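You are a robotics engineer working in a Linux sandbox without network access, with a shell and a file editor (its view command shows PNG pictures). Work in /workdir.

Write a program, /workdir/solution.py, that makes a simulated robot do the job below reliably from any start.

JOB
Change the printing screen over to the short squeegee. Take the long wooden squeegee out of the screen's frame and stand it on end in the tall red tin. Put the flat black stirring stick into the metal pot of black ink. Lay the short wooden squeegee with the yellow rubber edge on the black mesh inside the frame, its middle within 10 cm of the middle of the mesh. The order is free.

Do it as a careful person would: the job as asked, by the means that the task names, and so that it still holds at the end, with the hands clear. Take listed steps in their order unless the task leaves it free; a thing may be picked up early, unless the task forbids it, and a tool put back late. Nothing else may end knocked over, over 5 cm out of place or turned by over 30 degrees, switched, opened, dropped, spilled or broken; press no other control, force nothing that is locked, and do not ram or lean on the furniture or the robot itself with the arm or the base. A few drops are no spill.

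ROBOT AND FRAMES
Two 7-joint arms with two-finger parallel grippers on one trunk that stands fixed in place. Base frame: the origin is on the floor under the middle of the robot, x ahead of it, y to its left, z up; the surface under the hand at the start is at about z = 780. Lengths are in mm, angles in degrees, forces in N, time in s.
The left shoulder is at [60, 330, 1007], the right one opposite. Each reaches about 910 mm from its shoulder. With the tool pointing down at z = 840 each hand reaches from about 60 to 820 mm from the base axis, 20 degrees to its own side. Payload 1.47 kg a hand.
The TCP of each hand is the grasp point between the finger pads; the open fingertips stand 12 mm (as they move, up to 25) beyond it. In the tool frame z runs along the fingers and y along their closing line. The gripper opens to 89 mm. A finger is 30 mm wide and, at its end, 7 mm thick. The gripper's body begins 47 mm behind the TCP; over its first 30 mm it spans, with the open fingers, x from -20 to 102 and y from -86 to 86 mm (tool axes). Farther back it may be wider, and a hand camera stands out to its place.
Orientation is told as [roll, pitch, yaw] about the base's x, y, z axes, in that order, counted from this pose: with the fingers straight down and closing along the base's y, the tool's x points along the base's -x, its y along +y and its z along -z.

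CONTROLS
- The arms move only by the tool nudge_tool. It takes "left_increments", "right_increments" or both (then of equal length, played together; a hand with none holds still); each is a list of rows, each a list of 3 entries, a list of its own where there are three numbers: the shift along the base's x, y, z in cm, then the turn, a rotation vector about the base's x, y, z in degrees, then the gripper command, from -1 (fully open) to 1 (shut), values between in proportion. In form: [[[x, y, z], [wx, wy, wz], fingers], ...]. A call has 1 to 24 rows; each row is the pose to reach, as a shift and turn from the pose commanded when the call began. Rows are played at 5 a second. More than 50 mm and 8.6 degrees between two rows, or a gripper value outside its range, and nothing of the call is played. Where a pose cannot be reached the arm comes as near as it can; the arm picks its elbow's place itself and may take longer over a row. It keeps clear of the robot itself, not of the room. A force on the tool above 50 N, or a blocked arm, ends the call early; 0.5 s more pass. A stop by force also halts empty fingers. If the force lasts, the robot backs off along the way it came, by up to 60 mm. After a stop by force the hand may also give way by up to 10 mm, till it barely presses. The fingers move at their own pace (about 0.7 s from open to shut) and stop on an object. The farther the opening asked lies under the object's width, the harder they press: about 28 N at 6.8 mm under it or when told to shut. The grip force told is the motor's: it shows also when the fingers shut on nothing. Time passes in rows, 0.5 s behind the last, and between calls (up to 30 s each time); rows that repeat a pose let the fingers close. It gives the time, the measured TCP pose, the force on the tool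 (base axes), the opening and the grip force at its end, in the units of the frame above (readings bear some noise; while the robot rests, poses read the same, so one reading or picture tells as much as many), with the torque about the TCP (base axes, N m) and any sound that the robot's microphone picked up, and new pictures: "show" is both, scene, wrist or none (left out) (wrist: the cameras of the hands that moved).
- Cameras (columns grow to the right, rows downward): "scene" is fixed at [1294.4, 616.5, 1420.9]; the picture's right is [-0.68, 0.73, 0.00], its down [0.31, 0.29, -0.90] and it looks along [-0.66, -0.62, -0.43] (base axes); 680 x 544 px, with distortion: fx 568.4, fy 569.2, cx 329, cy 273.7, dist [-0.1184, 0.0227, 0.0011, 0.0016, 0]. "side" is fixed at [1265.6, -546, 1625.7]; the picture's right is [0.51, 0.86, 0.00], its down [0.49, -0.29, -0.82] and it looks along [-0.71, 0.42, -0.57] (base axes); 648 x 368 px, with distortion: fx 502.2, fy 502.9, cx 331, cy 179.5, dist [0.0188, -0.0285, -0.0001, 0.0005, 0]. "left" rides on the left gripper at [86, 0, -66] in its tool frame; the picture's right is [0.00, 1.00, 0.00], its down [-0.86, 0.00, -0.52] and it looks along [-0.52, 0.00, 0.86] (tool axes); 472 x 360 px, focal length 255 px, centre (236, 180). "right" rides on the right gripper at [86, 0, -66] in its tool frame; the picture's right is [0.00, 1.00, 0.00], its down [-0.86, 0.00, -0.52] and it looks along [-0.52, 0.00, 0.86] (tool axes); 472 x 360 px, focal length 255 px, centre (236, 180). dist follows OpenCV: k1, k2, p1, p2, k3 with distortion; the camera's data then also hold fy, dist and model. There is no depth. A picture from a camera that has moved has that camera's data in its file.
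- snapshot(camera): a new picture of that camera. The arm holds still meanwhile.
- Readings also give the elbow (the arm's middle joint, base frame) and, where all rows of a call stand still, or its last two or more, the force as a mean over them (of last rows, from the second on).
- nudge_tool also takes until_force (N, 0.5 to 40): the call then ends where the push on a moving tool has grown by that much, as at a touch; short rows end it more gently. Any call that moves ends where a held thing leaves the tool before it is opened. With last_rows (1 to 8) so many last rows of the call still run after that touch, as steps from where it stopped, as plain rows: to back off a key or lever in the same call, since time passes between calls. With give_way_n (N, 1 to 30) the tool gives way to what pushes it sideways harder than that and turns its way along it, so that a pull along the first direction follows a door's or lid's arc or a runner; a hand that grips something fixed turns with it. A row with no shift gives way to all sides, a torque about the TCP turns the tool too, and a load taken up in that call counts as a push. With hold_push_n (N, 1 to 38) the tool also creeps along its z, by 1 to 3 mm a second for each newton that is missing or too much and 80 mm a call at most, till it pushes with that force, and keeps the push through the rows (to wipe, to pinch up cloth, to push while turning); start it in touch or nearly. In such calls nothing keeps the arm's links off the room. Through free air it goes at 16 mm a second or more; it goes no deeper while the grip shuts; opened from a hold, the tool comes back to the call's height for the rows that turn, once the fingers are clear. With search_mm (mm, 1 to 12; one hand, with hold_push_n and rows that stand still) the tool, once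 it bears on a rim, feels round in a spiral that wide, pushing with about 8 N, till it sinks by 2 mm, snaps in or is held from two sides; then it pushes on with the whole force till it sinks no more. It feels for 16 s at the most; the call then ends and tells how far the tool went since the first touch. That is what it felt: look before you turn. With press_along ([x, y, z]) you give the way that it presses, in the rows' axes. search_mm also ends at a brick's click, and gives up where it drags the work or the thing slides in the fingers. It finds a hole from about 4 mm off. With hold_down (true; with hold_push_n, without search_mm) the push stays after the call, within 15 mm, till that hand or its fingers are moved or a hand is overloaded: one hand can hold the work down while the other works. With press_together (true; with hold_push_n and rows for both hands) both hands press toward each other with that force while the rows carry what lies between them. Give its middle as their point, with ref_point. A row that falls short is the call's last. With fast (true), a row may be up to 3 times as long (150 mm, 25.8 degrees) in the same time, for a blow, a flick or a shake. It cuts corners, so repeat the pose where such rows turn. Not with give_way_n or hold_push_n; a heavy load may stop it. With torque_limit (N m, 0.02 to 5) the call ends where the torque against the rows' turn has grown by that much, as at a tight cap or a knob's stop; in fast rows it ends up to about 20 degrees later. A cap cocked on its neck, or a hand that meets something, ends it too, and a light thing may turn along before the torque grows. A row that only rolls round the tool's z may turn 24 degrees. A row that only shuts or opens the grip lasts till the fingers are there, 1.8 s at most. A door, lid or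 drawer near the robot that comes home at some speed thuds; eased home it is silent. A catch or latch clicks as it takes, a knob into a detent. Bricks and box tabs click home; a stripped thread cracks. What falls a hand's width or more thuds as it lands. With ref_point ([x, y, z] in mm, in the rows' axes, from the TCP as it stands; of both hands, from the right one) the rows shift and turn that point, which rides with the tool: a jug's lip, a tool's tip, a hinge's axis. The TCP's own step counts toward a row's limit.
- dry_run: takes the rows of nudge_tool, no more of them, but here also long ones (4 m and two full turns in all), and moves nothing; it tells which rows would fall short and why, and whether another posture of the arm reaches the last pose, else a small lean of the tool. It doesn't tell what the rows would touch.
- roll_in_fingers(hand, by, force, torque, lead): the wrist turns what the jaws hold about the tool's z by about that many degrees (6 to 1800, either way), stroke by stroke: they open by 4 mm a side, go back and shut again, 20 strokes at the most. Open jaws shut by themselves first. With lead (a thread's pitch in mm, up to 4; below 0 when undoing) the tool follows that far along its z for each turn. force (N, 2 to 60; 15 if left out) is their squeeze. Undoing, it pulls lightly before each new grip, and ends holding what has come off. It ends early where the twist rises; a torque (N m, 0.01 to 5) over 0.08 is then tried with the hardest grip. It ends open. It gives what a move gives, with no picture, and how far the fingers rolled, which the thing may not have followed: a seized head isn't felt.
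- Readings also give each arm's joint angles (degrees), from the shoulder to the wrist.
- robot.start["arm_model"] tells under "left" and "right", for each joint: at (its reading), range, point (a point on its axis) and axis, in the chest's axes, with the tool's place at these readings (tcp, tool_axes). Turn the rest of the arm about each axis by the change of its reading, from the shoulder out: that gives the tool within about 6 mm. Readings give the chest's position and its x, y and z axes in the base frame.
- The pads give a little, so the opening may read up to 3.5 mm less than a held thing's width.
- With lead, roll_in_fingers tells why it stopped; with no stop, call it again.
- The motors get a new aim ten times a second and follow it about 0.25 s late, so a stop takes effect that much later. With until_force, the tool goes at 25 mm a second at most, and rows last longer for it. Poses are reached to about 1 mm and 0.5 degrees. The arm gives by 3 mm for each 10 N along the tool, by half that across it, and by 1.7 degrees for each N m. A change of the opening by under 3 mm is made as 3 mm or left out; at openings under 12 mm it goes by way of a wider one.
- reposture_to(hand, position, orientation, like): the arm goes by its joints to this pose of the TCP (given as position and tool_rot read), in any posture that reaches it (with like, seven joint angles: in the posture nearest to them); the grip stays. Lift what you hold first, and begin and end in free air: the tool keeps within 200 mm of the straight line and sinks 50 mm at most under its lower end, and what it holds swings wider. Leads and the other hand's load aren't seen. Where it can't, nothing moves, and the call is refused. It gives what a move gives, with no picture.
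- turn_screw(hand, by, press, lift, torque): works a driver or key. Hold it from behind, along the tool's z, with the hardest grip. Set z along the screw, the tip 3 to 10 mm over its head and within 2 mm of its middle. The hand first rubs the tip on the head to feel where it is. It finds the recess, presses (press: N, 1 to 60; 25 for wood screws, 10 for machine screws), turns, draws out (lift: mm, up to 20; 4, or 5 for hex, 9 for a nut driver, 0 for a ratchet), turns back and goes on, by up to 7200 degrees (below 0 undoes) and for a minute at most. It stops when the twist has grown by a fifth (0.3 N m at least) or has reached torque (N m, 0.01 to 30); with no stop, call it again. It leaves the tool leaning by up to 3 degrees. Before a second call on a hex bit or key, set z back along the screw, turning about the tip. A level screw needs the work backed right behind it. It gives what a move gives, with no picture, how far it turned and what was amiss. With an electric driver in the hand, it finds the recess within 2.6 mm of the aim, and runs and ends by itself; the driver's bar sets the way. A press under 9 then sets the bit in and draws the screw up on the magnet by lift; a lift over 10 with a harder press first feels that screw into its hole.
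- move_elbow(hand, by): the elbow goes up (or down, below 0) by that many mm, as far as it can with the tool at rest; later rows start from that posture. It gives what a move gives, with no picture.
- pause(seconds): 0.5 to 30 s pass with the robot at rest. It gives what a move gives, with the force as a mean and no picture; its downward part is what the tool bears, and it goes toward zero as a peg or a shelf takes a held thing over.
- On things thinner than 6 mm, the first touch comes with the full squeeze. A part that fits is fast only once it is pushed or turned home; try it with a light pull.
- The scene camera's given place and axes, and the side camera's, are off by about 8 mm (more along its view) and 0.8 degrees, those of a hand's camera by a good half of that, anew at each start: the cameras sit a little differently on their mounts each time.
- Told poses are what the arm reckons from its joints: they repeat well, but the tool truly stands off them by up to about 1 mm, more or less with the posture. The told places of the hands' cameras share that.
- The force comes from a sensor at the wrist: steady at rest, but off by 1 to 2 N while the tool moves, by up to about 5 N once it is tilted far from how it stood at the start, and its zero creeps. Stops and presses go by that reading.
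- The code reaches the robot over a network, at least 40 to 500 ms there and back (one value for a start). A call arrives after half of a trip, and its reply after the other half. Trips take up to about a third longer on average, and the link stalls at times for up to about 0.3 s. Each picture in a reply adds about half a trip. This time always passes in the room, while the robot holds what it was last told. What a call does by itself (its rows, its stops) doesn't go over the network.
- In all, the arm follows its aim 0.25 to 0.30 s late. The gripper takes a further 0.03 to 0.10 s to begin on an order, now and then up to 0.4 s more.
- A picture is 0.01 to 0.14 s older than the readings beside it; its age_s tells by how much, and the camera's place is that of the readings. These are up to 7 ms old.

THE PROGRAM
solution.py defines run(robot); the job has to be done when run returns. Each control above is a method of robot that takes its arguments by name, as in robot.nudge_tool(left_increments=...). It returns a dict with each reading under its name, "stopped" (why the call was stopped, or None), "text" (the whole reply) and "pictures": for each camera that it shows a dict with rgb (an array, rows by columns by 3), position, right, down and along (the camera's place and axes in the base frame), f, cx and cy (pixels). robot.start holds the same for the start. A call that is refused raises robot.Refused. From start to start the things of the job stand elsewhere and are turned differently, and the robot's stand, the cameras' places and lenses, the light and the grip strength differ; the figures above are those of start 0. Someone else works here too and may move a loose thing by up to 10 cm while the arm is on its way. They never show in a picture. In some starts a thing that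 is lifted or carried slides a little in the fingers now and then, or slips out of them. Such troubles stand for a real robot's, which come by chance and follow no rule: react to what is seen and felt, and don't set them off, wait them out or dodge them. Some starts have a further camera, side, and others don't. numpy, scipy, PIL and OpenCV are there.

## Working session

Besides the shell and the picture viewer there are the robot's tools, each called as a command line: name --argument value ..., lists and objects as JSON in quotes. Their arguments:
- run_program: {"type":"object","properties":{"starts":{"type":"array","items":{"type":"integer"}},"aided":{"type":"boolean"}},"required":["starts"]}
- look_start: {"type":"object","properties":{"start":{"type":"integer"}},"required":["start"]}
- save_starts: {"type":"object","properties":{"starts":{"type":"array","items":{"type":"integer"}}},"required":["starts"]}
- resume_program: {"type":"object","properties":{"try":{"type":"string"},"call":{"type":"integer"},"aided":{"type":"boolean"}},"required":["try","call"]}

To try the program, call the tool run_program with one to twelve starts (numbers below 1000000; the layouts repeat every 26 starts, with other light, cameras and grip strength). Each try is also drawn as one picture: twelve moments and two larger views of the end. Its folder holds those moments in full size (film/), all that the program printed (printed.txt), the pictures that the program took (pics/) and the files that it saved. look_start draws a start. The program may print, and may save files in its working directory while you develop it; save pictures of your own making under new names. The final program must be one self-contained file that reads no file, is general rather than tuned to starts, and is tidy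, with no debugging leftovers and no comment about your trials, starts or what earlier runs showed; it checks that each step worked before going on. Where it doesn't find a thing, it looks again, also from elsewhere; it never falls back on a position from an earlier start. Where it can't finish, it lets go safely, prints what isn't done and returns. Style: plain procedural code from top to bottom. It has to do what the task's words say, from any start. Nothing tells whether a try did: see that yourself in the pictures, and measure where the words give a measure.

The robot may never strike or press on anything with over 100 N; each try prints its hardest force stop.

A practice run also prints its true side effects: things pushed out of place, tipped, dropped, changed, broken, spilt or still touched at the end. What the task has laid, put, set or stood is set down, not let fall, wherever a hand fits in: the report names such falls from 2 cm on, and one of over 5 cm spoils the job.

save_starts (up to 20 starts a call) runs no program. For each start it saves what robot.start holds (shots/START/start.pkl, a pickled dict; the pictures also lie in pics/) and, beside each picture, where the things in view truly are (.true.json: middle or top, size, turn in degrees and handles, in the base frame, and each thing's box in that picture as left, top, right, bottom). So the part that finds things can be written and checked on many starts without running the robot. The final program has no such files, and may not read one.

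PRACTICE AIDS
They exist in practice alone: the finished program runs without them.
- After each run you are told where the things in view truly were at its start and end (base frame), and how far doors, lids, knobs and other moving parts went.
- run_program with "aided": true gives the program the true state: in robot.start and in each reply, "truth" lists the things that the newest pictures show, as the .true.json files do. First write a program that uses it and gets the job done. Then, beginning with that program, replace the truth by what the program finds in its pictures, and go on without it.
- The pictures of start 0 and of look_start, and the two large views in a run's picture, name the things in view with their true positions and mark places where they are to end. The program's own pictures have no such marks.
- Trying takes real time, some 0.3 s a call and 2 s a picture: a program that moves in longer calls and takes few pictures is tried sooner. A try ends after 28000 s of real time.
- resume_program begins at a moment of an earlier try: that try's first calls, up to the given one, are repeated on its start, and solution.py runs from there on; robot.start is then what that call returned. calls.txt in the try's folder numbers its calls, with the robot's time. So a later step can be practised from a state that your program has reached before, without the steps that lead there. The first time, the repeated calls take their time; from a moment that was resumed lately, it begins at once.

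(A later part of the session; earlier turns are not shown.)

```bash
cd /workdir && cat parts/30_see.py parts/40_find.py
```

```text
# ---------------------------------------------------------------- pictures

def camera_pose(view, mount=None):
    """Place and axes (right, down, along) of a picture's camera, with the hand's calibration."""
    mount = arms[view["hand"]]["mount"] if mount is None else mount
    return (view["position"] + view["axes"] @ mount[:3],
            view["axes"] @ Rotation.from_rotvec(mount[3:], degrees=True).as_matrix())


def project(view, points):
    """Column, row and depth of points in a picture."""
    position, axes = camera_pose(view)
    local = (points - position) @ axes
    depth = np.maximum(local[..., 2], 1e-3)
    return local[..., :2] / depth[..., None] * view["f"] + view["centre"], depth


def take_view(robot, hand):
    return make_view(hand, robot.snapshot(camera=hand)["pictures"][hand])


def make_view(hand, picture):
    """A picture with its camera's data, and the spheres of the arms and of their loads as they stood."""
    bodies, loads = [], []
    for h in HANDS:
        centres, radii = arm_spheres(h, joint_angles(h), now[h + "_grip_width"], arms[h]["load"])
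        spheres, count = np.column_stack([centres[0], radii]), len(radii) - len(arms[h]["load"])
        bodies.append(spheres[9:51] if h == hand else spheres[:count])
        loads.append(spheres[count:])
    axes = np.column_stack([picture[key] for key in ("right", "down", "along")])
    return {"hand": hand, "rgb": picture["rgb"], "log": np.log(picture["rgb"].astype(np.float32) + 25),
            "position": np.array(picture["position"], float), "axes": Rotation.from_matrix(axes).as_matrix(),
            "f": picture["f"], "centre": np.array([picture["cx"], picture["cy"]], float) - 0.5,
            "bodies": np.vstack(bodies), "loads": np.vstack(loads)}


def depth_of_robot(view, with_loads=True):
    """For each pixel, how far away the robot is there."""
    spheres = np.vstack([view["bodies"], view["loads"]]) if with_loads else view["bodies"]
    pixels, depths = project(view, spheres[:, :3])
    image = np.full(view["rgb"].shape[:2], 1e5, np.float32)
    for k in np.argsort(-depths):
        if depths[k] > spheres[k, 3] + 10:
            radius = int(view["f"] * (spheres[k, 3] + 4) / depths[k])
            cv2.circle(image, pixels[k].astype(int).tolist(), radius, float(depths[k]), -1)
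    return image


def ray_meetings(views, matches, mounts):
    """For matched pixels (picture, picture, pixel, pixel): how far their rays miss, in pixels, and where they meet."""
    poses = [camera_pose(view, mounts[HANDS.index(view["hand"])]) for view in views]
    origins, rays = [], []
    for index, pixels in ((matches[:, 0].astype(int), matches[:, 2:4]), (matches[:, 1].astype(int), matches[:, 4:6])):
        centre, f = (np.array([view[key] for view in views])[index] for key in ("centre", "f"))
        ray = np.einsum("nij,nj->ni", np.array([a for _, a in poses])[index], np.column_stack([pixels - centre, f]))
        origins.append(np.array([p for p, _ in poses])[index])
        rays.append(ray / np.linalg.norm(ray, axis=1, keepdims=True))
    normal, base = np.cross(*rays), origins[1] - origins[0]
    sine = np.linalg.norm(normal, axis=1) + 1e-6
    reach = [np.sum(np.cross(base, ray) * normal, 1) / sine ** 2 for ray in rays[::-1]]
    miss = np.sum(base * normal, 1) / sine / np.hypot(*reach) * f
    return miss, origins[0] + reach[0][:, None] * rays[0], sine


def calibrate(views):
    """Find how the cameras sit on the hands, and the table's height, from marks seen in several pictures."""
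    sift, marks, matches = cv2.SIFT_create(1500, contrastThreshold=0.02, enable_precise_upscale=True), [], []
    for view in views:
        grey = cv2.normalize(view["log"].mean(2), None, 0, 255, cv2.NORM_MINMAX).astype(np.uint8)
        marks.append(sift.detectAndCompute(grey, (depth_of_robot(view) > 1e4).astype(np.uint8)))
    for i, (points_i, looks_i) in enumerate(marks):
        for j, (points_j, looks_j) in enumerate(marks[:i]):
            if min(len(points_i), len(points_j)) > 1:
                matches += [(i, j, *points_i[a.queryIdx].pt, *points_j[a.trainIdx].pt)
                            for a, b in cv2.BFMatcher().knnMatch(looks_i, looks_j, k=2) if a.distance < 0.8 * b.distance]
    if not matches:
        raise Setback("the cameras show nothing of the table")
    matches, mounts = np.array(matches), np.zeros(12)
    for limit in (9.0, 1.5):
        miss, points, sine = ray_meetings(views, matches, mounts.reshape(2, 6))
        matches = matches[(abs(miss) < limit) & (sine > 0.1) & (abs(points[:, 2] - table["z"] - 30) < 120)]
        if len(matches) < 100:
            raise Setback("the cameras could not be calibrated")
        mounts = least_squares(lambda m: np.append(ray_meetings(views, matches, m.reshape(2, 6))[0],
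                                                   0.3 * m / np.tile([5, 5, 5, 0.5, 0.5, 0.5], 2)),
                               mounts, loss="cauchy", f_scale=limit / 4).x
    for hand, mount in zip(HANDS, mounts.reshape(2, 6)):
        arms[hand]["mount"] = mount
    heights = ray_meetings(views, matches, mounts.reshape(2, 6))[1][:, 2]
    levels = table["z"] + np.arange(-40, 40)
    level = levels[np.argmax((abs(heights - levels[:, None]) < 2).sum(1))]
    table["z"] = float(np.median(heights[abs(heights - level) < 3]))


def sample(view, points, robot_depth):
    """The picture's log colours at these points (rows by columns by 3), and which of them it shows."""
    pixels, depths = project(view, points)
    pixels = np.clip(pixels, -10, 1e4).astype(np.float32)
    shown = cv2.remap(robot_depth, pixels, None, cv2.INTER_NEAREST, borderValue=0) > depths
    return cv2.remap(view["log"], pixels, None, cv2.INTER_LINEAR, borderMode=cv2.BORDER_REPLICATE), shown


def top_view(views, xs, ys, z):
    """The log colours that the pictures agree on at this height (NaN where none shows the place)."""
    points = np.stack(np.broadcast_arrays(xs[:, None], ys, z), -1)
    layers = []
    for view in views:
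        colours, shown = sample(view, points, depth_of_robot(view))
        if shown.any():
            layers.append(np.where(shown[..., None], colours, np.nan))
    if not layers:
        return np.full(points.shape, np.nan, np.float32)
    for _ in range(2):
        ranked = np.sort(layers, 0)
        count = np.isfinite(ranked).sum(0, keepdims=True)
        image = sum(np.take_along_axis(ranked, k, 0)[0] for k in (np.maximum(count - 1, 0) // 2, count // 2)) / 2
        layers = [layer - np.nanmean(np.clip(layer - image, -0.4, 0.4), (0, 1)) for layer in layers]
    return image

# ---------------------------------------------------------------- shapes
#
# A shape is a list of probes on a thing's edges, in its own frame: u along it, v across it (toward a squeegee's
# blade), w through it.  A probe compares the log colours just inside and just outside the edge.

# How much a step in red, green and blue, and a step of any kind, speak for an edge.
WOOD = (2.0, 0.3, -1.7, 0.25)
YELLOW = (0.9, 0.7, -1.2, 0.0)
BRIGHT = (0.6, 0.6, 0.6, 0.0)
DARK = (-0.5, -0.5, -0.5, 0.0)
RED = (2.0, -1.0, -1.0, 0.0)
LIGHT_RED = (1.5, 0.5, 0.5, 0.0)
BLUE_BLACK = (-5.0, 0.0, 5.0, 0.4)
ANY = (0.0, 0.0, 0.0, 1.2)

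# An outline shows the thing's side wall too, a border lies on its face, a rim is a thin line on its face.
OUTLINE, BORDER, RIM = 0, 1, 2

# For each thing: after how much of a turn it looks the same, the step of the search, the least rating to be believed.
LOOKS = {"frame": (180, 3, 0.3), "long": (360, 5, 0.54), "short": (360, 8, 0.42), "stick": (360, 5, 0.56),
         "tin": (90, 10, 0.4), "pot": (360, 360, 0.42)}
STANDING_RATING = 0.36
HELD_RATING = 0.4


def edge(corners, count, half_thickness, contrast, weight, kind=OUTLINE):
    """Probes along a line that has the inside on its left."""
    corners = np.array(corners, float)
    sides = np.diff(corners, axis=0)
    lengths = np.linalg.norm(sides, axis=1)
    stations = (np.arange(count) + 0.5) / count * lengths.sum()
    k = np.searchsorted(np.cumsum(lengths), stations)
    along = sides[k] / lengths[k, None]
    points = corners[k + 1] - along * (np.cumsum(lengths)[k] - stations)[:, None]
    rest = np.tile([half_thickness, kind, weight / count, *contrast], (count, 1))
    return np.column_stack([points, along[:, 1], -along[:, 0], rest])


def rounded_square(half_u, half_v, rounding):
    corners = [np.array([su * (half_u - rounding), sv * (half_v - rounding)]) + rounding * heading(start + a)[:2]
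               for su, sv, start in ((1, 1, 0), (-1, 1, 90), (-1, -1, 180), (1, -1, 270)) for a in range(5, 90, 10)]
    return corners + corners[:1]


def shape_of(name, aloft=False):
    """The probes of a thing; one that is aloft may have anything behind it."""
    if name == "frame":
        u, v = FRAME_LENGTH / 2, FRAME_WIDTH / 2
        edges = [edge(rounded_square(u, v, 2), 60, FRAME_HEIGHT / 2, BRIGHT, 1),
                 edge(rounded_square(u - FRAME_BAR, v - FRAME_BAR, 2)[::-1], 60, FRAME_HEIGHT / 2 - 4, BRIGHT, 2)]
    elif name == "tin":
        wall, rim = (rounded_square(TIN_SIDE / 2 - d, TIN_SIDE / 2 - d, TIN_CORNER) for d in (0, 2))
        edges = [edge(wall, 48, TIN_HEIGHT / 2 - 2, RED, 2), edge(rim[::-1], 48, TIN_HEIGHT / 2, LIGHT_RED, 1, RIM)]
    elif name == "pot":
        rim, mouth = (rounded_square(*[POT_RADIUS - d] * 3) for d in (0.7, 2.5))
        edges = [edge(rim, 36, POT_HEIGHT / 2, BRIGHT, 1, RIM), edge(rim[::-1], 36, POT_HEIGHT / 2, BRIGHT, 1.5, RIM),
                 edge(mouth, 36, POT_HEIGHT / 2, DARK, 1, BORDER)]
    elif name == "stick":
        side = np.array([(-100, -9), (42, -9), (92, -14), (100, -14)]) - [0, 0.5 * aloft]
        edges = [edge(side, 30, 1.5, BLUE_BLACK, 3), edge(side[::-1] * [1, -1], 30, 1.5, BLUE_BLACK, 3),
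                 edge([(100, -11), (100, 11)], 5, 2, BLUE_BLACK, 1), edge([(-100, 7), (-100, -7)], 4, 2.5, BLUE_BLACK, 1)]
    else:
        u, count = LENGTH[name] / 2, int(LENGTH[name] / 10)
        edges = [edge([(-u, -41.3), (u, -41.3)], count, 5, WOOD, 2), edge([(u, 7), (-u, 7)], count, 8, WOOD, 2, BORDER),
                 edge([(u, -35), (u, -21)], 4, 11, WOOD, 0.5), edge([(u, -13), (u, 6)], 4, 7.5, WOOD, 0.5),
                 edge([(-u, -21), (-u, -35)], 4, 11, WOOD, 0.5), edge([(-u, 6), (-u, -13)], 4, 7.5, WOOD, 0.5)]
        if name == "short":
            edges += [edge([(u - 3, 22), (u - 3, 42), (3 - u, 42), (3 - u, 22)], 24, 3, YELLOW, 3),
                      edge([(4 - u, 19), (u - 4, 19)], 14, 7.5, YELLOW, 2, BORDER)]
        else:
            edges += [edge([(u - 4, 40.5), (4 - u, 40.5)], count, 3, ANY, 1),
                      edge([(u, 18.7), (-u, 18.7)], count, 8, ANY, 0.6, BORDER)]
    probes = np.vstack(edges)
    probes[:, 6] /= probes[:, 6].sum()
    if aloft:
        outline = probes[:, 5] == OUTLINE
        probes[outline, 7:] = 0.4 * probes[outline, 7:] + 0.55 * np.array(ANY)
    return probes


def probe_points(probes, gap):
    """Where the inner and the outer colour are read (u, v), about `gap` from the edge."""
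    inner = probes[:, :2] - np.where(probes[:, 5] == RIM, 0, gap)[:, None] * probes[:, 2:4]
    return inner, inner + 2 * np.reshape(gap, (-1, 1)) * probes[:, 2:4]


def response(steps, probes):
    """How much these steps in red, green and blue look like the probes' edges, from -1 to 1."""
    return np.tanh(sum(step * probes[..., 7 + c] + abs(step) * probes[..., 10] for c, step in enumerate(steps)))


def lying_pose(name, place):
    """Middle and axes of a thing that rests at this x, y and heading."""
    height, roll = {"long": (10, -6), "short": (10, -6), "stick": (3.5, 0), "tin": (TIN_HEIGHT / 2, 0),
                    "pot": (POT_HEIGHT / 2, 0), "frame": (FRAME_HEIGHT / 2, 0)}[name]
    floor = table["z"] if name == "frame" else floor_under(place)
    return np.array([place[0], place[1], floor + height]), turn(UP, place[2]) @ turn([1, 0, 0], roll)


def pose_place(pose):
    return np.array([pose[0][0], pose[0][1], np.degrees(np.arctan2(pose[1][1, 0], pose[1][0, 0]))])


# ---------------------------------------------------------------- finding things

def rate_poses(probes, views, robot_depths, middles, axes, tolerance):
    """How well the pictures show the shape at each of these poses, and how much of it they show at the first."""
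    total, weights, seen = np.zeros(len(middles)), 1e-9, np.zeros(len(probes), bool)
    for view, robot_depth in zip(views, robot_depths):
        camera = (camera_pose(view)[0] - middles[0]) @ axes[0]
        walled = (probes[:, 5] == OUTLINE) & (np.sum((camera[:2] - probes[:, :2]) * probes[:, 2:4], 1) > 0)
        w = probes[:, 4] * np.sign(camera[2]) * np.where(walled, -1, 1)
        sight = np.column_stack([probes[:, :2], w]) - camera
        distance = np.linalg.norm(sight, axis=1)
        squint = np.sqrt(np.maximum(1 - (np.sum(sight[:, :2] * probes[:, 2:4], 1) / distance) ** 2, 0.05))
        gap = np.maximum(tolerance, 1.1 * distance / view["f"] / squint)
        local = np.vstack([np.column_stack([points, w]) for points in probe_points(probes, gap)])
        colours, shown = sample(view, middles[:, None] + local @ axes.transpose(0, 2, 1), robot_depth)
        shown = shown[0].reshape(2, -1).all(0)
        weight = shown * probes[:, 6] * abs(camera[2] - w) / distance ** 2
        total += response(np.moveaxis(colours[:, :len(probes)] - colours[:, len(probes):], 2, 0), probes) @ weight
        weights, seen = weights + weight.sum(), seen | shown
    return total / weights, probes[seen, 6].sum()


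def fit(probes, views, pose, spans, pivot=None):
    """The best pose near this one, and its rating.

    The spans tell how far the pose may be off along and about u, v and w.  A thing that has a pivot is held or
    leans, and may turn about that point; any other keeps its way of resting on the table.
    """
    robot_depths, chance = [depth_of_robot(view, pivot is None) for view in views], np.random.default_rng(0)
    frame = (pose[0], turn(UP, pose_place(pose)[2])) if pivot is None else (pivot, pose[1])
    middle, axes = pose_in(frame, pose)
    offset = np.zeros(6)
    for k in range(10):
        spread = np.array(spans) * 0.66 ** k
        count = 40 * np.count_nonzero(spans) if k < 9 else 0
        offsets = offset + np.vstack([np.zeros(6), chance.normal(size=(count, 6)) * spread])
        turns = frame[1] @ Rotation.from_rotvec(offsets[:, 3:], degrees=True).as_matrix()
        middles = frame[0] + offsets[:, :3] @ frame[1].T + turns @ middle
        ratings, seen = rate_poses(probes, views, robot_depths, middles, turns @ axes,
                                   min(0.7 * spread[:3].max(), 5) if count else 2.0)
        offset = offsets[np.argsort(-ratings)[:4]].mean(0)
    return (middles[0], turns[0] @ axes), ratings[0] * min(1, seen / probes[:, 6].sum() / 0.4)


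def stick_may_lie(points):
    """Dark strips in and beside the frame look like the stick, so it is sought there only round its last place."""
    near_edge = place_of("frame") @ away_from_robot() - FRAME_LENGTH / 2
    possible = points @ away_from_robot() < near_edge + 30
    if "stick" in world and place_of("stick") @ away_from_robot() > near_edge:
        possible |= np.linalg.norm(points[..., :2] - world["stick"][:2], axis=-1) < 150
    return possible


def search(name, views, middle, reach, rise=0.0):
    """The likeliest places (x, y, heading) of a resting thing, from a top view of the table round this middle."""
    angles = np.arange(0, *LOOKS[name][:2]) - 90
    probes, cell = shape_of(name)[::2].astype(np.float32), {"frame": 6.0, "long": 4.0}.get(name, 2.5)
    stride, margin = 1 if name == "pot" else 2, int(np.hypot(*probes[:, :2].T).max() / cell) + 6
    half = (np.array(reach) / cell).astype(int)
    xs, ys = (m + cell * np.arange(-h - margin, h + margin + 1) for m, h in zip(middle, half))
    image = top_view(views, xs, ys, lying_pose(name, [*middle[:2], 0])[0][2] + np.mean(probes[:, 4]) + rise)
    image, ratings = np.ascontiguousarray(np.moveaxis(image, 2, 0)), []
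    for angle in angles:
        inner, outer = (np.rint(points @ turn(UP, angle)[:2, :2].T / cell).astype(int) + margin
                        for points in probe_points(probes, 1.6 * cell))
        total = 0
        for probe, *ends in zip(probes, inner, outer):
            a, b = (image[:, i:i + 2 * half[0] + 1:stride, j:j + 2 * half[1] + 1:stride] for i, j in ends)
            total += probe[6] * np.nan_to_num(response(a - b, probe), copy=False)
        ratings.append(total)
    xs, ys = xs[margin:-margin:stride], ys[margin:-margin:stride]
    best, which, places = np.max(ratings, 0), np.argmax(ratings, 0), []
    if name == "stick":
        best[~stick_may_lie(np.stack(np.broadcast_arrays(xs[:, None], ys, 0), -1))] = -1
    for _ in range(4):
        i, j = np.unravel_index(best.argmax(), best.shape)
        places.append(np.array([xs[i], ys[j], angles[which[i, j]]]))
        cv2.circle(best, (int(j), int(i)), int(25 / cell / stride), -1, -1)
    return places


def least_rating(name):
    """What it takes to believe a find; a little less after each search of the whole table that was in vain."""
    return LOOKS[name][2] - 0.03 * min(tried[name, "search"], 3)


def flat_place(name, views, middle, reach):
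    """The likeliest place of a thing that rests flat on the table or the mesh, and its rating."""
    places = search(name, views, middle, reach)
    if name == "stick":
        places += [place + [0, 0, 180] for place in places[:2]]
    places += [world[name]] if name in world else []
    spans = (4, 4, 0, 0, 0, 0 if name == "pot" else LOOKS[name][1] / 2)
    poses, ratings = zip(*[fit(shape_of(name), views, lying_pose(name, place), spans) for place in places])
    best = np.argmax(np.add(ratings, [0] * (len(places) - 1) + [0.04 * (name in world)]))
    return pose_place(poses[best]), ratings[best]


def locate(name, views, middle, reach):
    """Look for a resting thing in these pictures and note its place; tells whether it is there."""
    place, rating = flat_place(name, views, middle, reach)
    if rating < least_rating(name):
        return False
    if name in world:
        symmetry = LOOKS[name][0]
        place[2] -= symmetry * np.round((place[2] - world[name][2]) / symmetry)
    world[name] = place
    return True


def leaning_pose(name, views, middle, reach):
    """The pose of a thing that leans on another or lies on it; None unless that suits the pictures best."""
    tilts = list(product((0,) if name == "stick" else (-22, 0, 22), (-20, -10, 0, 10, 20), (0,)))
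    found = []
    for place in search(name, views, middle, reach, 5) + search(name, views, middle, reach, 30):
        centre, axes = lying_pose(name, place)
        for roll, pitch, rise in tilts + [(0, 0, FRAME_HEIGHT)]:
            rise += abs(np.sin(np.radians([roll, pitch]))) @ [WIDTH[name], LENGTH[name]] / 2
            guess = centre + rise * UP, axes @ turn([0, 1, 0], pitch) @ turn([1, 0, 0], roll)
            found.append(fit(shape_of(name), views, guess, (8, 6, 4, 6, 3, 4), guess[0]))
    pose, rating = max(found, key=lambda candidate: candidate[1])
    lifted = pose[0][2] > lying_pose(name, pose[0] * [1, 1, 0])[0][2] + 5
    rival = max(least_rating(name), flat_place(name, views, middle, reach)[1])
    return pose if lifted and rating > rival + 0.035 else None


def check_place(name, views):
    """Find a thing again near its noted place; gives how far its ends are from where they were."""
    before = world[name]
    if not locate(name, views, before[:2], (120, 120)):
        raise Setback("the %s is not where it was" % TITLE[name])
    change = world[name] - before
    return np.hypot(*change[:2]) + np.radians(abs(change[2])) * LENGTH.get(name, 100 * (name == "tin")) / 2


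def rate_standing(probes, views, robot_depths, pose, tolerance):
    """Edges along the thing's outline speak for it, edges on what would be its plain face against it."""
    face = probes[probes[:, 5] == OUTLINE]
    face[:, :2] -= 7 * face[:, 2:4]
    face[:, 7:] = 0.7 * np.array(ANY)
    ratings = []
    for view, robot_depth in zip(views, robot_depths):
        edges, seen = rate_poses(probes, [view], [robot_depth], pose[0][None], pose[1][None], tolerance)
        flecks, _ = rate_poses(face, [view], [robot_depth], pose[0][None], pose[1][None], 1.5)
        ratings.append((edges[0] - flecks[0]) * min(1, seen / probes[:, 6].sum() / 0.6))
    return sum(ratings) / max(len(views), 1)


def stands_in(name, views):
    """Whether the pictures show the thing sticking out of its vessel."""
    vessel, shape = TARGET[name], shape_of(name, aloft=True)
    step, slants, ends, foot = (6, (-12, 0, 12), (90,), 2.0) if name == "long" else (3, (44,), (90, -90), 0.86)
    robot_depths, guesses = [depth_of_robot(view) for view in views], []
    for angle, slant, end in product(range(0, 360, step), slants, ends):
        axes = turn(UP, angle) @ turn([0, 1, 0], slant - end)
        middle = place_of(vessel, 6) - foot * slant * heading(angle) + np.sign(end) * axes[:, 0] * LENGTH[name] / 2
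        probes = shape[middle[2] + shape[:, :2] @ axes[2, :2] > table["z"] + RIM_HEIGHT[vessel] + 8]
        guesses.append((rate_standing(probes, views, robot_depths, (middle, axes), 3), probes, (middle, axes)))
    guesses.sort(key=lambda guess: -guess[0])
    poses = [(probes, fit(probes, views, pose, (2, 3, 3, 3, 1.5, 1.5), pose[0])[0]) for _, probes, pose in guesses[:5]]
    return max(rate_standing(probes, views, robot_depths, pose, 2) for probes, pose in poses) > STANDING_RATING
```

```bash
cd /workdir && cat parts/50_look.py parts/60_jobs.py
```

```text
# ---------------------------------------------------------------- looking about

def other_hand(hand):
    return HANDS[hand == "left"]


def look_pose(target, angle, slant, distance):
    """Tool pose whose camera sees the target from this far, looking `slant` off the vertical toward the heading."""
    axes = tool_axes(angle, slant + CAMERA_TILT)
    sight = heading(angle) * np.sin(np.radians(slant)) - UP * np.cos(np.radians(slant))
    return target - distance * sight - axes @ CAMERA_PLACE, axes


def look_at(robot, hand, target, choices):
    """Aim the hand's camera at the target from the easiest of these choices (heading, slant, distance, cost)."""
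    poses = [look_pose(target, *choice[:3]) for choice in choices]
    other = other_hand(hand)
    centres, radii = arm_spheres(other, [joint_angles(other), *arms[other]["planned"]], WIDE_OPEN, np.zeros((0, 4)))
    costs = []
    for pose, choice in zip(poses, choices):
        sight = np.linspace(target, pose_from(pose, (CAMERA_PLACE, np.eye(3)))[0], 12)[:, None, None]
        free = (np.linalg.norm(centres - sight, axis=3) - radii).min()
        costs.append(choice[3] + 0.6 * max(60 - free, 0))
    go_to_best(robot, hand, poses, np.array(costs))


def survey(robot):
    """Pictures of the whole work place from every free hand."""
    views = []
    for hand in HANDS:
        if arms[hand]["held"]:
            continue
        make_room(robot, hand)
        side = np.sign(arms[hand]["points"][0][1])
        for x, y, angle, slant, distance in SURVEY:
            try:
                look_at(robot, hand, np.array([x, side * y, table["z"]]),
                        [(side * (angle + off), slant, distance, abs(off) / 4) for off in (0, -20, 20)])
            except Setback:
                continue
            views.append(take_view(robot, hand))
    return views


def make_room(robot, hand):
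    """Get the other hand out of the way, unless it holds something."""
    if not arms[other_hand(hand)]["held"]:
        park(robot, other_hand(hand))


def look_round(robot, target):
    """Two pictures of this spot from different sides, by the nearer free hand."""
    hand = min(HANDS, key=lambda h: np.linalg.norm(arms[h]["points"][0] - target) + 1e4 * bool(arms[h]["held"]))
    make_room(robot, hand)
    outward, views = target - arms[hand]["points"][0], []
    for side in (-1, 1):
        angle = np.degrees(np.arctan2(outward[1], outward[0])) + 35 * side
        try:
            look_at(robot, hand, target, [(angle + off, slant, distance, abs(off) / 3 + abs(slant - 15) / 2)
                                          for off in (-30, 0, 30) for slant in (0, 15, 30, 45)
                                          for distance in (430, 520)])
        except Setback:
            continue
        views.append(take_view(robot, hand))
    return views


def find_nearby(robot, name):
    """Look for a thing round its last place; tells whether it is there."""
    return name in world and locate(name, look_round(robot, place_of(name, 20)), world[name][:2], (280, 280))


def find_anywhere(robot, name):
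    if not locate(name, survey(robot), *WORK_PLACE):
        tried[name, "search"] += 1
        raise Setback("the %s can't be found" % TITLE[name])


def watch(robot, hand, vessel, angle):
    """Put the free hand where its camera sees the vessel, and what this hand holds over it from half aside."""
    choices = []
    for a, slant, distance in product(range(0, 360, 15), (25, 40, 55), (380, 470, 560)):
        face_on, edge_on = heading(a - angle)[:2] ** 4
        choices.append((a, slant, distance, 35 * face_on + 12 * edge_on + abs(slant - 40) / 2 + distance / 15))
    look_at(robot, other_hand(hand), place_of(vessel, RIM_HEIGHT[vessel] + 30), choices)

# ---------------------------------------------------------------- taking and holding

def grasp_pose(name, flip, along, lean):
    """The fingertips just off the floor, across the thing, `along` from its middle toward the camera's side."""
    angle = world[name][2] + 180 * flip
    axes = tool_axes(angle, lean)
    tips = place_of(name) + along * heading(angle)
    tips[2] = floor_under(tips) + 1.5 + 15 * abs(np.sin(np.radians(lean)))
    return tips - tip_reach(WIDTH[name]) * axes[:, 2], axes


def opening_for(name):
    return min(WIDE_OPEN, WIDTH[name] + 15)


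def set_hold(hand, name, hold):
    """Note that the hand holds this thing at this pose in the tool frame."""
    radius = THICKNESS[name] / 2 + 4
    spheres = [[*(hold[0] + hold[1] @ [u, v, 0]), radius]
               for u in np.linspace(-1, 1, 9) * (LENGTH[name] - radius) / 2
               for v in np.array([-1, 0, 1]) * (WIDTH[name] - radius) / 2]
    arms[hand].update(held=name, hold=hold, load=np.array(spheres), opening=WIDTH[name])


def far_end(hand):
    """The held thing's end that is farther from the hand, in the tool frame, and its angle from z toward x."""
    middle, axes = arms[hand]["hold"]
    direction = axes[:, 0] * np.sign(axes[:, 0] @ (middle + [20, 0, 20]))
    return middle + direction * LENGTH[arms[hand]["held"]] / 2, np.degrees(np.arctan2(direction[0], direction[2]))


def pose_for_end(hand, point, angle, slant):
    """Tool pose that has the held thing's far end at this point, pointing down and by `slant` toward the heading."""
    end, bend = far_end(hand)
    axes = tool_axes(angle, slant - bend)
    return point - axes @ end, axes


def end_height(hand):
    position, axes = measured_pose(hand)
    return (position + axes @ far_end(hand)[0])[2] - table["z"]


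def check_grip(hand):
    if now[hand + "_grip_width"] < 2.5:
        raise Setback("the %s has slipped out of the hand" % TITLE[arms[hand]["held"]])


def check_hold(hand, views, swings=(0,)):
    """See how the thing lies in the fingers, turned by about one of these angles; gives how far its end has moved."""
    check_grip(hand)
    name, hold, tool, before = arms[hand]["held"], arms[hand]["hold"], measured_pose(hand), far_end(hand)[0]
    probes, pads = shape_of(name, aloft=True), np.array([0, 0, tip_reach(WIDTH[name]) - 8])
    pivot = tool[0] + tool[1] @ pads
    guesses = [pose_from(tool, pose_from((pads, turn([0, 1, 0], swing)), (hold[0] - pads, hold[1]))) for swing in swings]
    pose, rating = max((fit(probes, views, guess, (9, 1, 4, 2, 6, 1.5), pivot) for guess in guesses),
                       key=lambda found: found[1])
    if name == "stick":
        # Its thin outline tells little of a small swing, so the pictures have to speak clearly for one.
        if rating < fit(probes, views, pose_from(tool, hold), (1.5, 1, 1, 2, 0.7, 1.5), pivot)[1] + 0.06:
            return 0.0
    if rating > HELD_RATING:
        set_hold(hand, name, pose_in(tool, pose))
    elif name == "long":
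        raise Setback("it can't be seen how the %s hangs" % TITLE[name])
    return np.linalg.norm(far_end(hand)[0] - before)


def carry(robot, hand, poses, step=25.0):
    stopped = glide(robot, hand, poses, step)
    check_grip(hand)
    if stopped:
        raise Setback("the hand with the %s was stopped" % TITLE[arms[hand]["held"]])


def choose_grasp(name, options, lift):
    """The easiest of these grasps (flip, along, lean, cost) for either hand, and the posture above it."""
    best = (np.inf, None, None, None)
    poses = [grasp_pose(name, *option[:3]) for option in options]
    routes = [[raised(pose, h) for h in (150, 80, 30, 0)] + lift(pose, option) for pose, option in zip(poses, options)]
    for hand in HANDS:
        to_target = np.linalg.norm((place_of(TARGET[name]) - arms[hand]["points"][0])[:2])
        if to_target > FARTHEST[TARGET[name]]:
            continue
        path, cost = rate_routes(hand, routes, opening_for(name), but=[name])
        for k, (flip, along, lean, extra) in enumerate(options):
            stretch = max(to_target + along - 250 * np.sin(np.radians(lean)) - 745, 0) if name == "short" else 0
            cost[k] += extra + stretch + 0.15 * max(to_target - 450, 0)
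            cost[k] += 10 * (tried[name, hand, flip] + tried[name, hand, flip, lean])
        if cost.min() < best[0]:
            best = (cost.min(), hand, options[cost.argmin()], path[cost.argmin(), 0])
    return best[1:]


def way_into_the_open(name, pose):
    """The shortest level shift that takes a thing at this pose to where there is room all round it."""
    outline = np.array([[u * LENGTH[name], v * WIDTH[name], -THICKNESS[name] / 2]
                        for u in np.linspace(-0.5, 0.5, 13) for v in (-0.5, 0, 0.5)])
    leaning, blocks = pose[0] + outline @ pose[1].T, obstacles(but=[name])
    flat = pose[0] * [1, 1, 0] + outline * [1, 1, 0] @ turn(UP, pose_place(pose)[2]).T + (table["z"] + 3) * UP
    for distance, angle in product(range(30, 300, 15), range(0, 360, 10)):
        by = distance * heading(angle)
        if on_bare_ground(flat + by).all() and block_distance(flat + by, blocks).min() > 35:
            gaps = block_distance(leaning + np.linspace(0, 1, 30)[:, None, None] * by, blocks)
            if (gaps > np.minimum(gaps[0], 0) - 3).all():
                return by
    raise Setback("there is no way to draw the %s into the open" % TITLE[name])


def draw_clear(robot, name, pose):
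    """Press the shut fingers lightly on a thing that leans or lies hemmed in, and draw it into the open."""
    world[name] = pose_place(pose)
    by = way_into_the_open(name, pose)
    ahead = 0.25 * LENGTH[name] * (by @ pose[1][:, 0]) / np.linalg.norm(by)
    spot = pose[0] + pose[1] @ [ahead, 0 if name == "stick" else -15, THICKNESS[name] / 2]
    goal = (spot + by) * [1, 1, 0] + (floor_under(spot + by) + THICKNESS[name]) * UP
    routes, leans = [], []
    for angle, lean in product(range(0, 360, 30), (0, 15, 30)):
        axes = tool_axes(angle, lean)
        tips = axes @ [-15 * (lean > 0), 0, tip_reach(0)]
        routes.append([(point - tips, axes) for point in (spot + 120 * UP, spot + 15 * UP, goal, goal + 120 * UP)])
        leans.append(lean)
    for hand in HANDS:
        park(robot, hand)
    paths, costs = zip(*[rate_routes(hand, routes, 0, but=[name]) for hand in HANDS])
    costs = np.array(costs) + np.array(leans) / 3
    if not np.isfinite(costs.min()):
        raise Setback("no hand can get at the %s" % TITLE[name])
    side, k = np.unravel_index(costs.argmin(), costs.shape)
    hand = HANDS[side]
    set_fingers(robot, hand, 0)
    travel(robot, hand, paths[side][k, 0])
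    if glide(robot, hand, routes[k][1:2]) or not shift(robot, hand, -55 * UP, step=4, until_force=4):
        raise Setback("the fingers did not come to bear on the %s" % TITLE[name])
    pieces = int(np.linalg.norm(by) / 40) + 1
    for _ in range(pieces):
        shift(robot, hand, by / pieces, step=3, hold_push_n=6)
        if np.linalg.norm(now[hand + "_wrist_force"][:2]) > 15:
            break
    world[name][:2] += by[:2]
    shift(robot, hand, 130 * UP, step=15)


def close_on(robot, hand, name, pose):
    """Feel down to the floor on both sides of the thing and shut the fingers; tells whether they hold it."""
    closing = (tip_reach(WIDTH[name]) - tip_reach(opening_for(name))) * -pose[1][2, 2]
    touched = glide(robot, hand, [raised(pose, -closing - 7)], step=4, until_force=3)
    off = measured_pose(hand)[0] - raised(pose, -1.5 - closing)[0]
    if off[2] > 4 or np.hypot(*off[:2]) > 4:
        return False
    glide(robot, hand, [raised(pose, off[2] * touched)])
    set_hold(hand, name, pose_in(pose, lying_pose(name, world[name])))
    nudge(robot, hand, [arms[hand]["aim"]] * 4)
    return abs(now[hand + "_grip_width"] - WIDTH[name]) < (9 if name == "stick" else 4)


def take(robot, name, options, lift):
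    """Grip the thing where it lies and lift it; gives the hand."""
    for hand in HANDS:
        park(robot, hand)
    hand, option, above = choose_grasp(name, options, lift)
    if hand is None:
        draw_clear(robot, name, lying_pose(name, world[name]))
        raise Setback("there was no room to grasp the %s" % TITLE[name])
    ways = [(name, hand, option[0]), (name, hand, option[0], option[2])]
    set_fingers(robot, hand, opening_for(name))
    travel(robot, hand, above)
    for height, limit in ((150, 15), (70, 8), (32, 4)):
        if glide(robot, hand, [raised(grasp_pose(name, *option[:3]), height)]):
            tried.update(ways)
            raise Setback("the hand did not get to the %s" % TITLE[name])
        if check_place(name, [take_view(robot, hand)]) > limit:
            raise Setback("the %s has moved" % TITLE[name])
    pose = grasp_pose(name, *option[:3])
    if not close_on(robot, hand, name, pose):
        tried.update(ways)
        set_fingers(robot, hand, opening_for(name))
        raise Setback("the fingers did not get hold of the %s" % TITLE[name])
    del world[name]
    route = lift(arms[hand]["aim"], option)
    arms[hand].update(ways=ways, way_back=route[::-1] + [arms[hand]["aim"]])
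    carry(robot, hand, route, step=12)
    return hand


def holder_of(name):
    return next((hand for hand in HANDS if arms[hand]["held"] == name), None)


def withdraw(robot, hand, opening, back):
    """Let go, and draw the fingers off the thing along their length."""
    set_fingers(robot, hand, opening)
    position, axes = arms[hand]["aim"]
    glide(robot, hand, [(position - back * axes[:, 2], axes)], step=10)
    shift(robot, hand, 60 * UP)


# ---------------------------------------------------------------- the three jobs

def straight_lift(pose, option):
    return [raised(pose, 120)]


def swinging_lift(pose, option):
    """The grip goes up round the long squeegee's far end, so that it turns in the jaws and comes to hang."""
    radius = LENGTH["long"] / 2 - option[1]
    toward = np.cross(UP, pose[1][:, 1])
    arc = [(pose[0] + radius * (0.8 * (1 - np.cos(a)) * toward + np.sin(a) * UP), pose[1])
           for a in np.radians([15, 30, 45, 60])]
    return arc + [(arc[-1][0] + 45 * UP - 40 * toward, pose[1])]


def tin_route(hand, corner):
    """Upright and across the tin's corners, down to its floor."""
    return [pose_for_end(hand, place_of("tin", height), world["tin"][2] + corner, 0)
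            for height in (TIN_HEIGHT + 35, 110, 4)]


def pot_route(hand, angle):
    """Into the pot nearly upright, then leaning from the far wall to the near rim."""
    steps = [(5, POT_HEIGHT + 30, 15), (5, POT_HEIGHT - 20, 15), (20, 20, 22), (33, 6, 38)]
    return [pose_for_end(hand, place_of("pot", height) + out * heading(angle), angle, slant)
            for out, height, slant in steps]


def put_in(robot, hand, route_for, choices, opening, back):
    """Lower what the hand holds into its vessel, under the other hand's camera, and let go once it bears."""
    name, arm = arms[hand]["held"], arms[hand]
    vessel = TARGET[name]
    make_room(robot, hand)
    routes = [route_for(hand, choice) for choice in choices]
    leaving = [[(p - back * a[:, 2] + h * UP, a) for h in (0, 60)] for p, a in (route[-1] for route in routes)]
    path, cost = rate_routes(hand, [a + b for a, b in zip(routes, leaving)], opening)
    cost += [15 * tried[vessel, hand, choice] for choice in choices]
    k = np.argmin(cost + 0.03 * abs(path[:, 0] - joint_angles(hand)).sum(1))
    if not np.isfinite(cost[k]):
        raise Setback("the hand can't reach into the %s" % TITLE[vessel])
    tried[vessel, hand, choices[k]] += 1
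    travel(robot, hand, path[k, 0])
    check_grip(hand)
    arm["planned"] = list(path[k, 1:])
    facing = np.cross(UP, routes[k][0][1][:, 1])
    watch(robot, hand, vessel, np.degrees(np.arctan2(facing[1], facing[0])))
    arm["planned"] = []
    for _ in range(4):
        views = [take_view(robot, h) for h in (hand, other_hand(hand))]
        slid, moved = check_hold(hand, views, (-12, 0, 12)), check_place(vessel, views)
        if moved > 30:
            raise Setback("the %s has moved" % TITLE[vessel])
        route = route_for(hand, choices[k])
        carry(robot, hand, route[:1])
        if max(slid, moved) < 7:
            break
    else:
        raise Setback("the %s does not keep still over the %s" % (TITLE[name], TITLE[vessel]))
    touched = glide(robot, hand, route[1:] + [raised(route[-1], -20)], step=4, until_force=2.5)
    check_grip(hand)
    if not touched or end_height(hand) > 25 or not still_there(robot, hand, vessel):
        carry(robot, hand, [pose for pose in route if pose[0][2] > arm["aim"][0][2]][::-1], step=10)
        raise Setback("the %s did not come to stand in the %s" % (TITLE[name], TITLE[vessel]))
    withdraw(robot, hand, opening, back)
    world[name + " in " + vessel] = world[vessel]
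    if not stands_in(name, [take_view(robot, h) for h in HANDS]):
        raise Setback("the %s can't be seen in the %s" % (TITLE[name], TITLE[vessel]))


def still_there(robot, hand, vessel):
    try:
        return check_place(vessel, [take_view(robot, other_hand(hand))]) < 20
    except Setback:
        return False


def stand_long_squeegee(robot):
    hand, swings = holder_of("long"), range(-24, 25, 12)
    if not hand:
        options = [(flip, 33 - LENGTH["long"] / 2 + 15 * np.cos(np.radians(lean)), lean, abs(lean - 42) / 3)
                   for flip in (0, 1) for lean in (30, 36, 42)]
        hand, swings = take(robot, "long", options, swinging_lift), range(-96, 1, 12)
    check_hold(hand, [take_view(robot, hand)], swings)
    put_in(robot, hand, tin_route, (45, 135, 225, 315), WIDE_OPEN, 75)


def put_stick_in_pot(robot):
    options = [(flip, along, lean, 40 * flip + abs(along + 60) / 3 + abs(lean - 40) / 3)
               for flip in (0, 1) for along in (-75, -60, -45) for lean in (0, 10, 20, 30, 40)]
    hand = holder_of("stick") or take(robot, "stick", options, straight_lift)
    check_hold(hand, [take_view(robot, hand)])
    put_in(robot, hand, pot_route, range(0, 360, 15), WIDTH["stick"] + 25, 60)


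def lay_short_squeegee(robot):
    options = [(flip, along, lean, abs(along) / 3 + abs(lean - 30) / 3)
               for flip in (0, 1) for along in (-20, 0, 20) for lean in (0, 15, 30, 40)]
    hand = holder_of("short") or take(robot, "short", options, straight_lift)
    check_hold(hand, [take_view(robot, hand)])
    middle = place_of("frame", MESH_HEIGHT + 10)
    inward = (arms[hand]["points"][0] - middle) * [1, 1, 0]
    inward /= np.linalg.norm(inward)
    choices = [(off, angle) for off in (0, 20, 40, 55, 70) for angle in range(0, 360, 15)]
    ends = [(middle + off * inward + heading(angle) * LENGTH["short"] / 2, angle, 90) for off, angle in choices]
    path, cost = rate_routes(hand, [[raised(pose_for_end(hand, *end), h) for h in (120, 60, 8)] for end in ends],
                             WIDTH["short"], arms[hand]["load"])
    k = np.argmin(cost + [off / 3 for off, _ in choices] + 0.03 * abs(path[:, 0] - joint_angles(hand)).sum(1))
    if not np.isfinite(cost[k]):
        raise Setback("the hand can't reach the middle of the mesh")
    travel(robot, hand, path[k, 0])
    check_hold(hand, [take_view(robot, hand)])
    lying = pose_for_end(hand, *ends[k])
    carry(robot, hand, [raised(lying, 30)])
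    touched = glide(robot, hand, [raised(lying, -15)], step=4, until_force=4)
    check_grip(hand)
    if not touched or end_height(hand) > MESH_HEIGHT + 25:
        raise Setback("the short squeegee did not come to lie on the mesh")
    world["short"] = pose_place(pose_from(measured_pose(hand), arms[hand]["hold"]))
    set_fingers(robot, hand, WIDE_OPEN)
    shift(robot, hand, 30 * UP, step=8)
    shift(robot, hand, 100 * UP)
    check_place("short", [take_view(robot, hand)])
    if not short_lies_right():
        raise Setback("the short squeegee lies too far from the middle of the mesh")


def short_lies_right():
    return "short" in world and np.hypot(*(world["short"] - world["frame"])[:2]) < 88


JOBS = {"long": stand_long_squeegee, "short": lay_short_squeegee, "stick": put_stick_in_pot}
```

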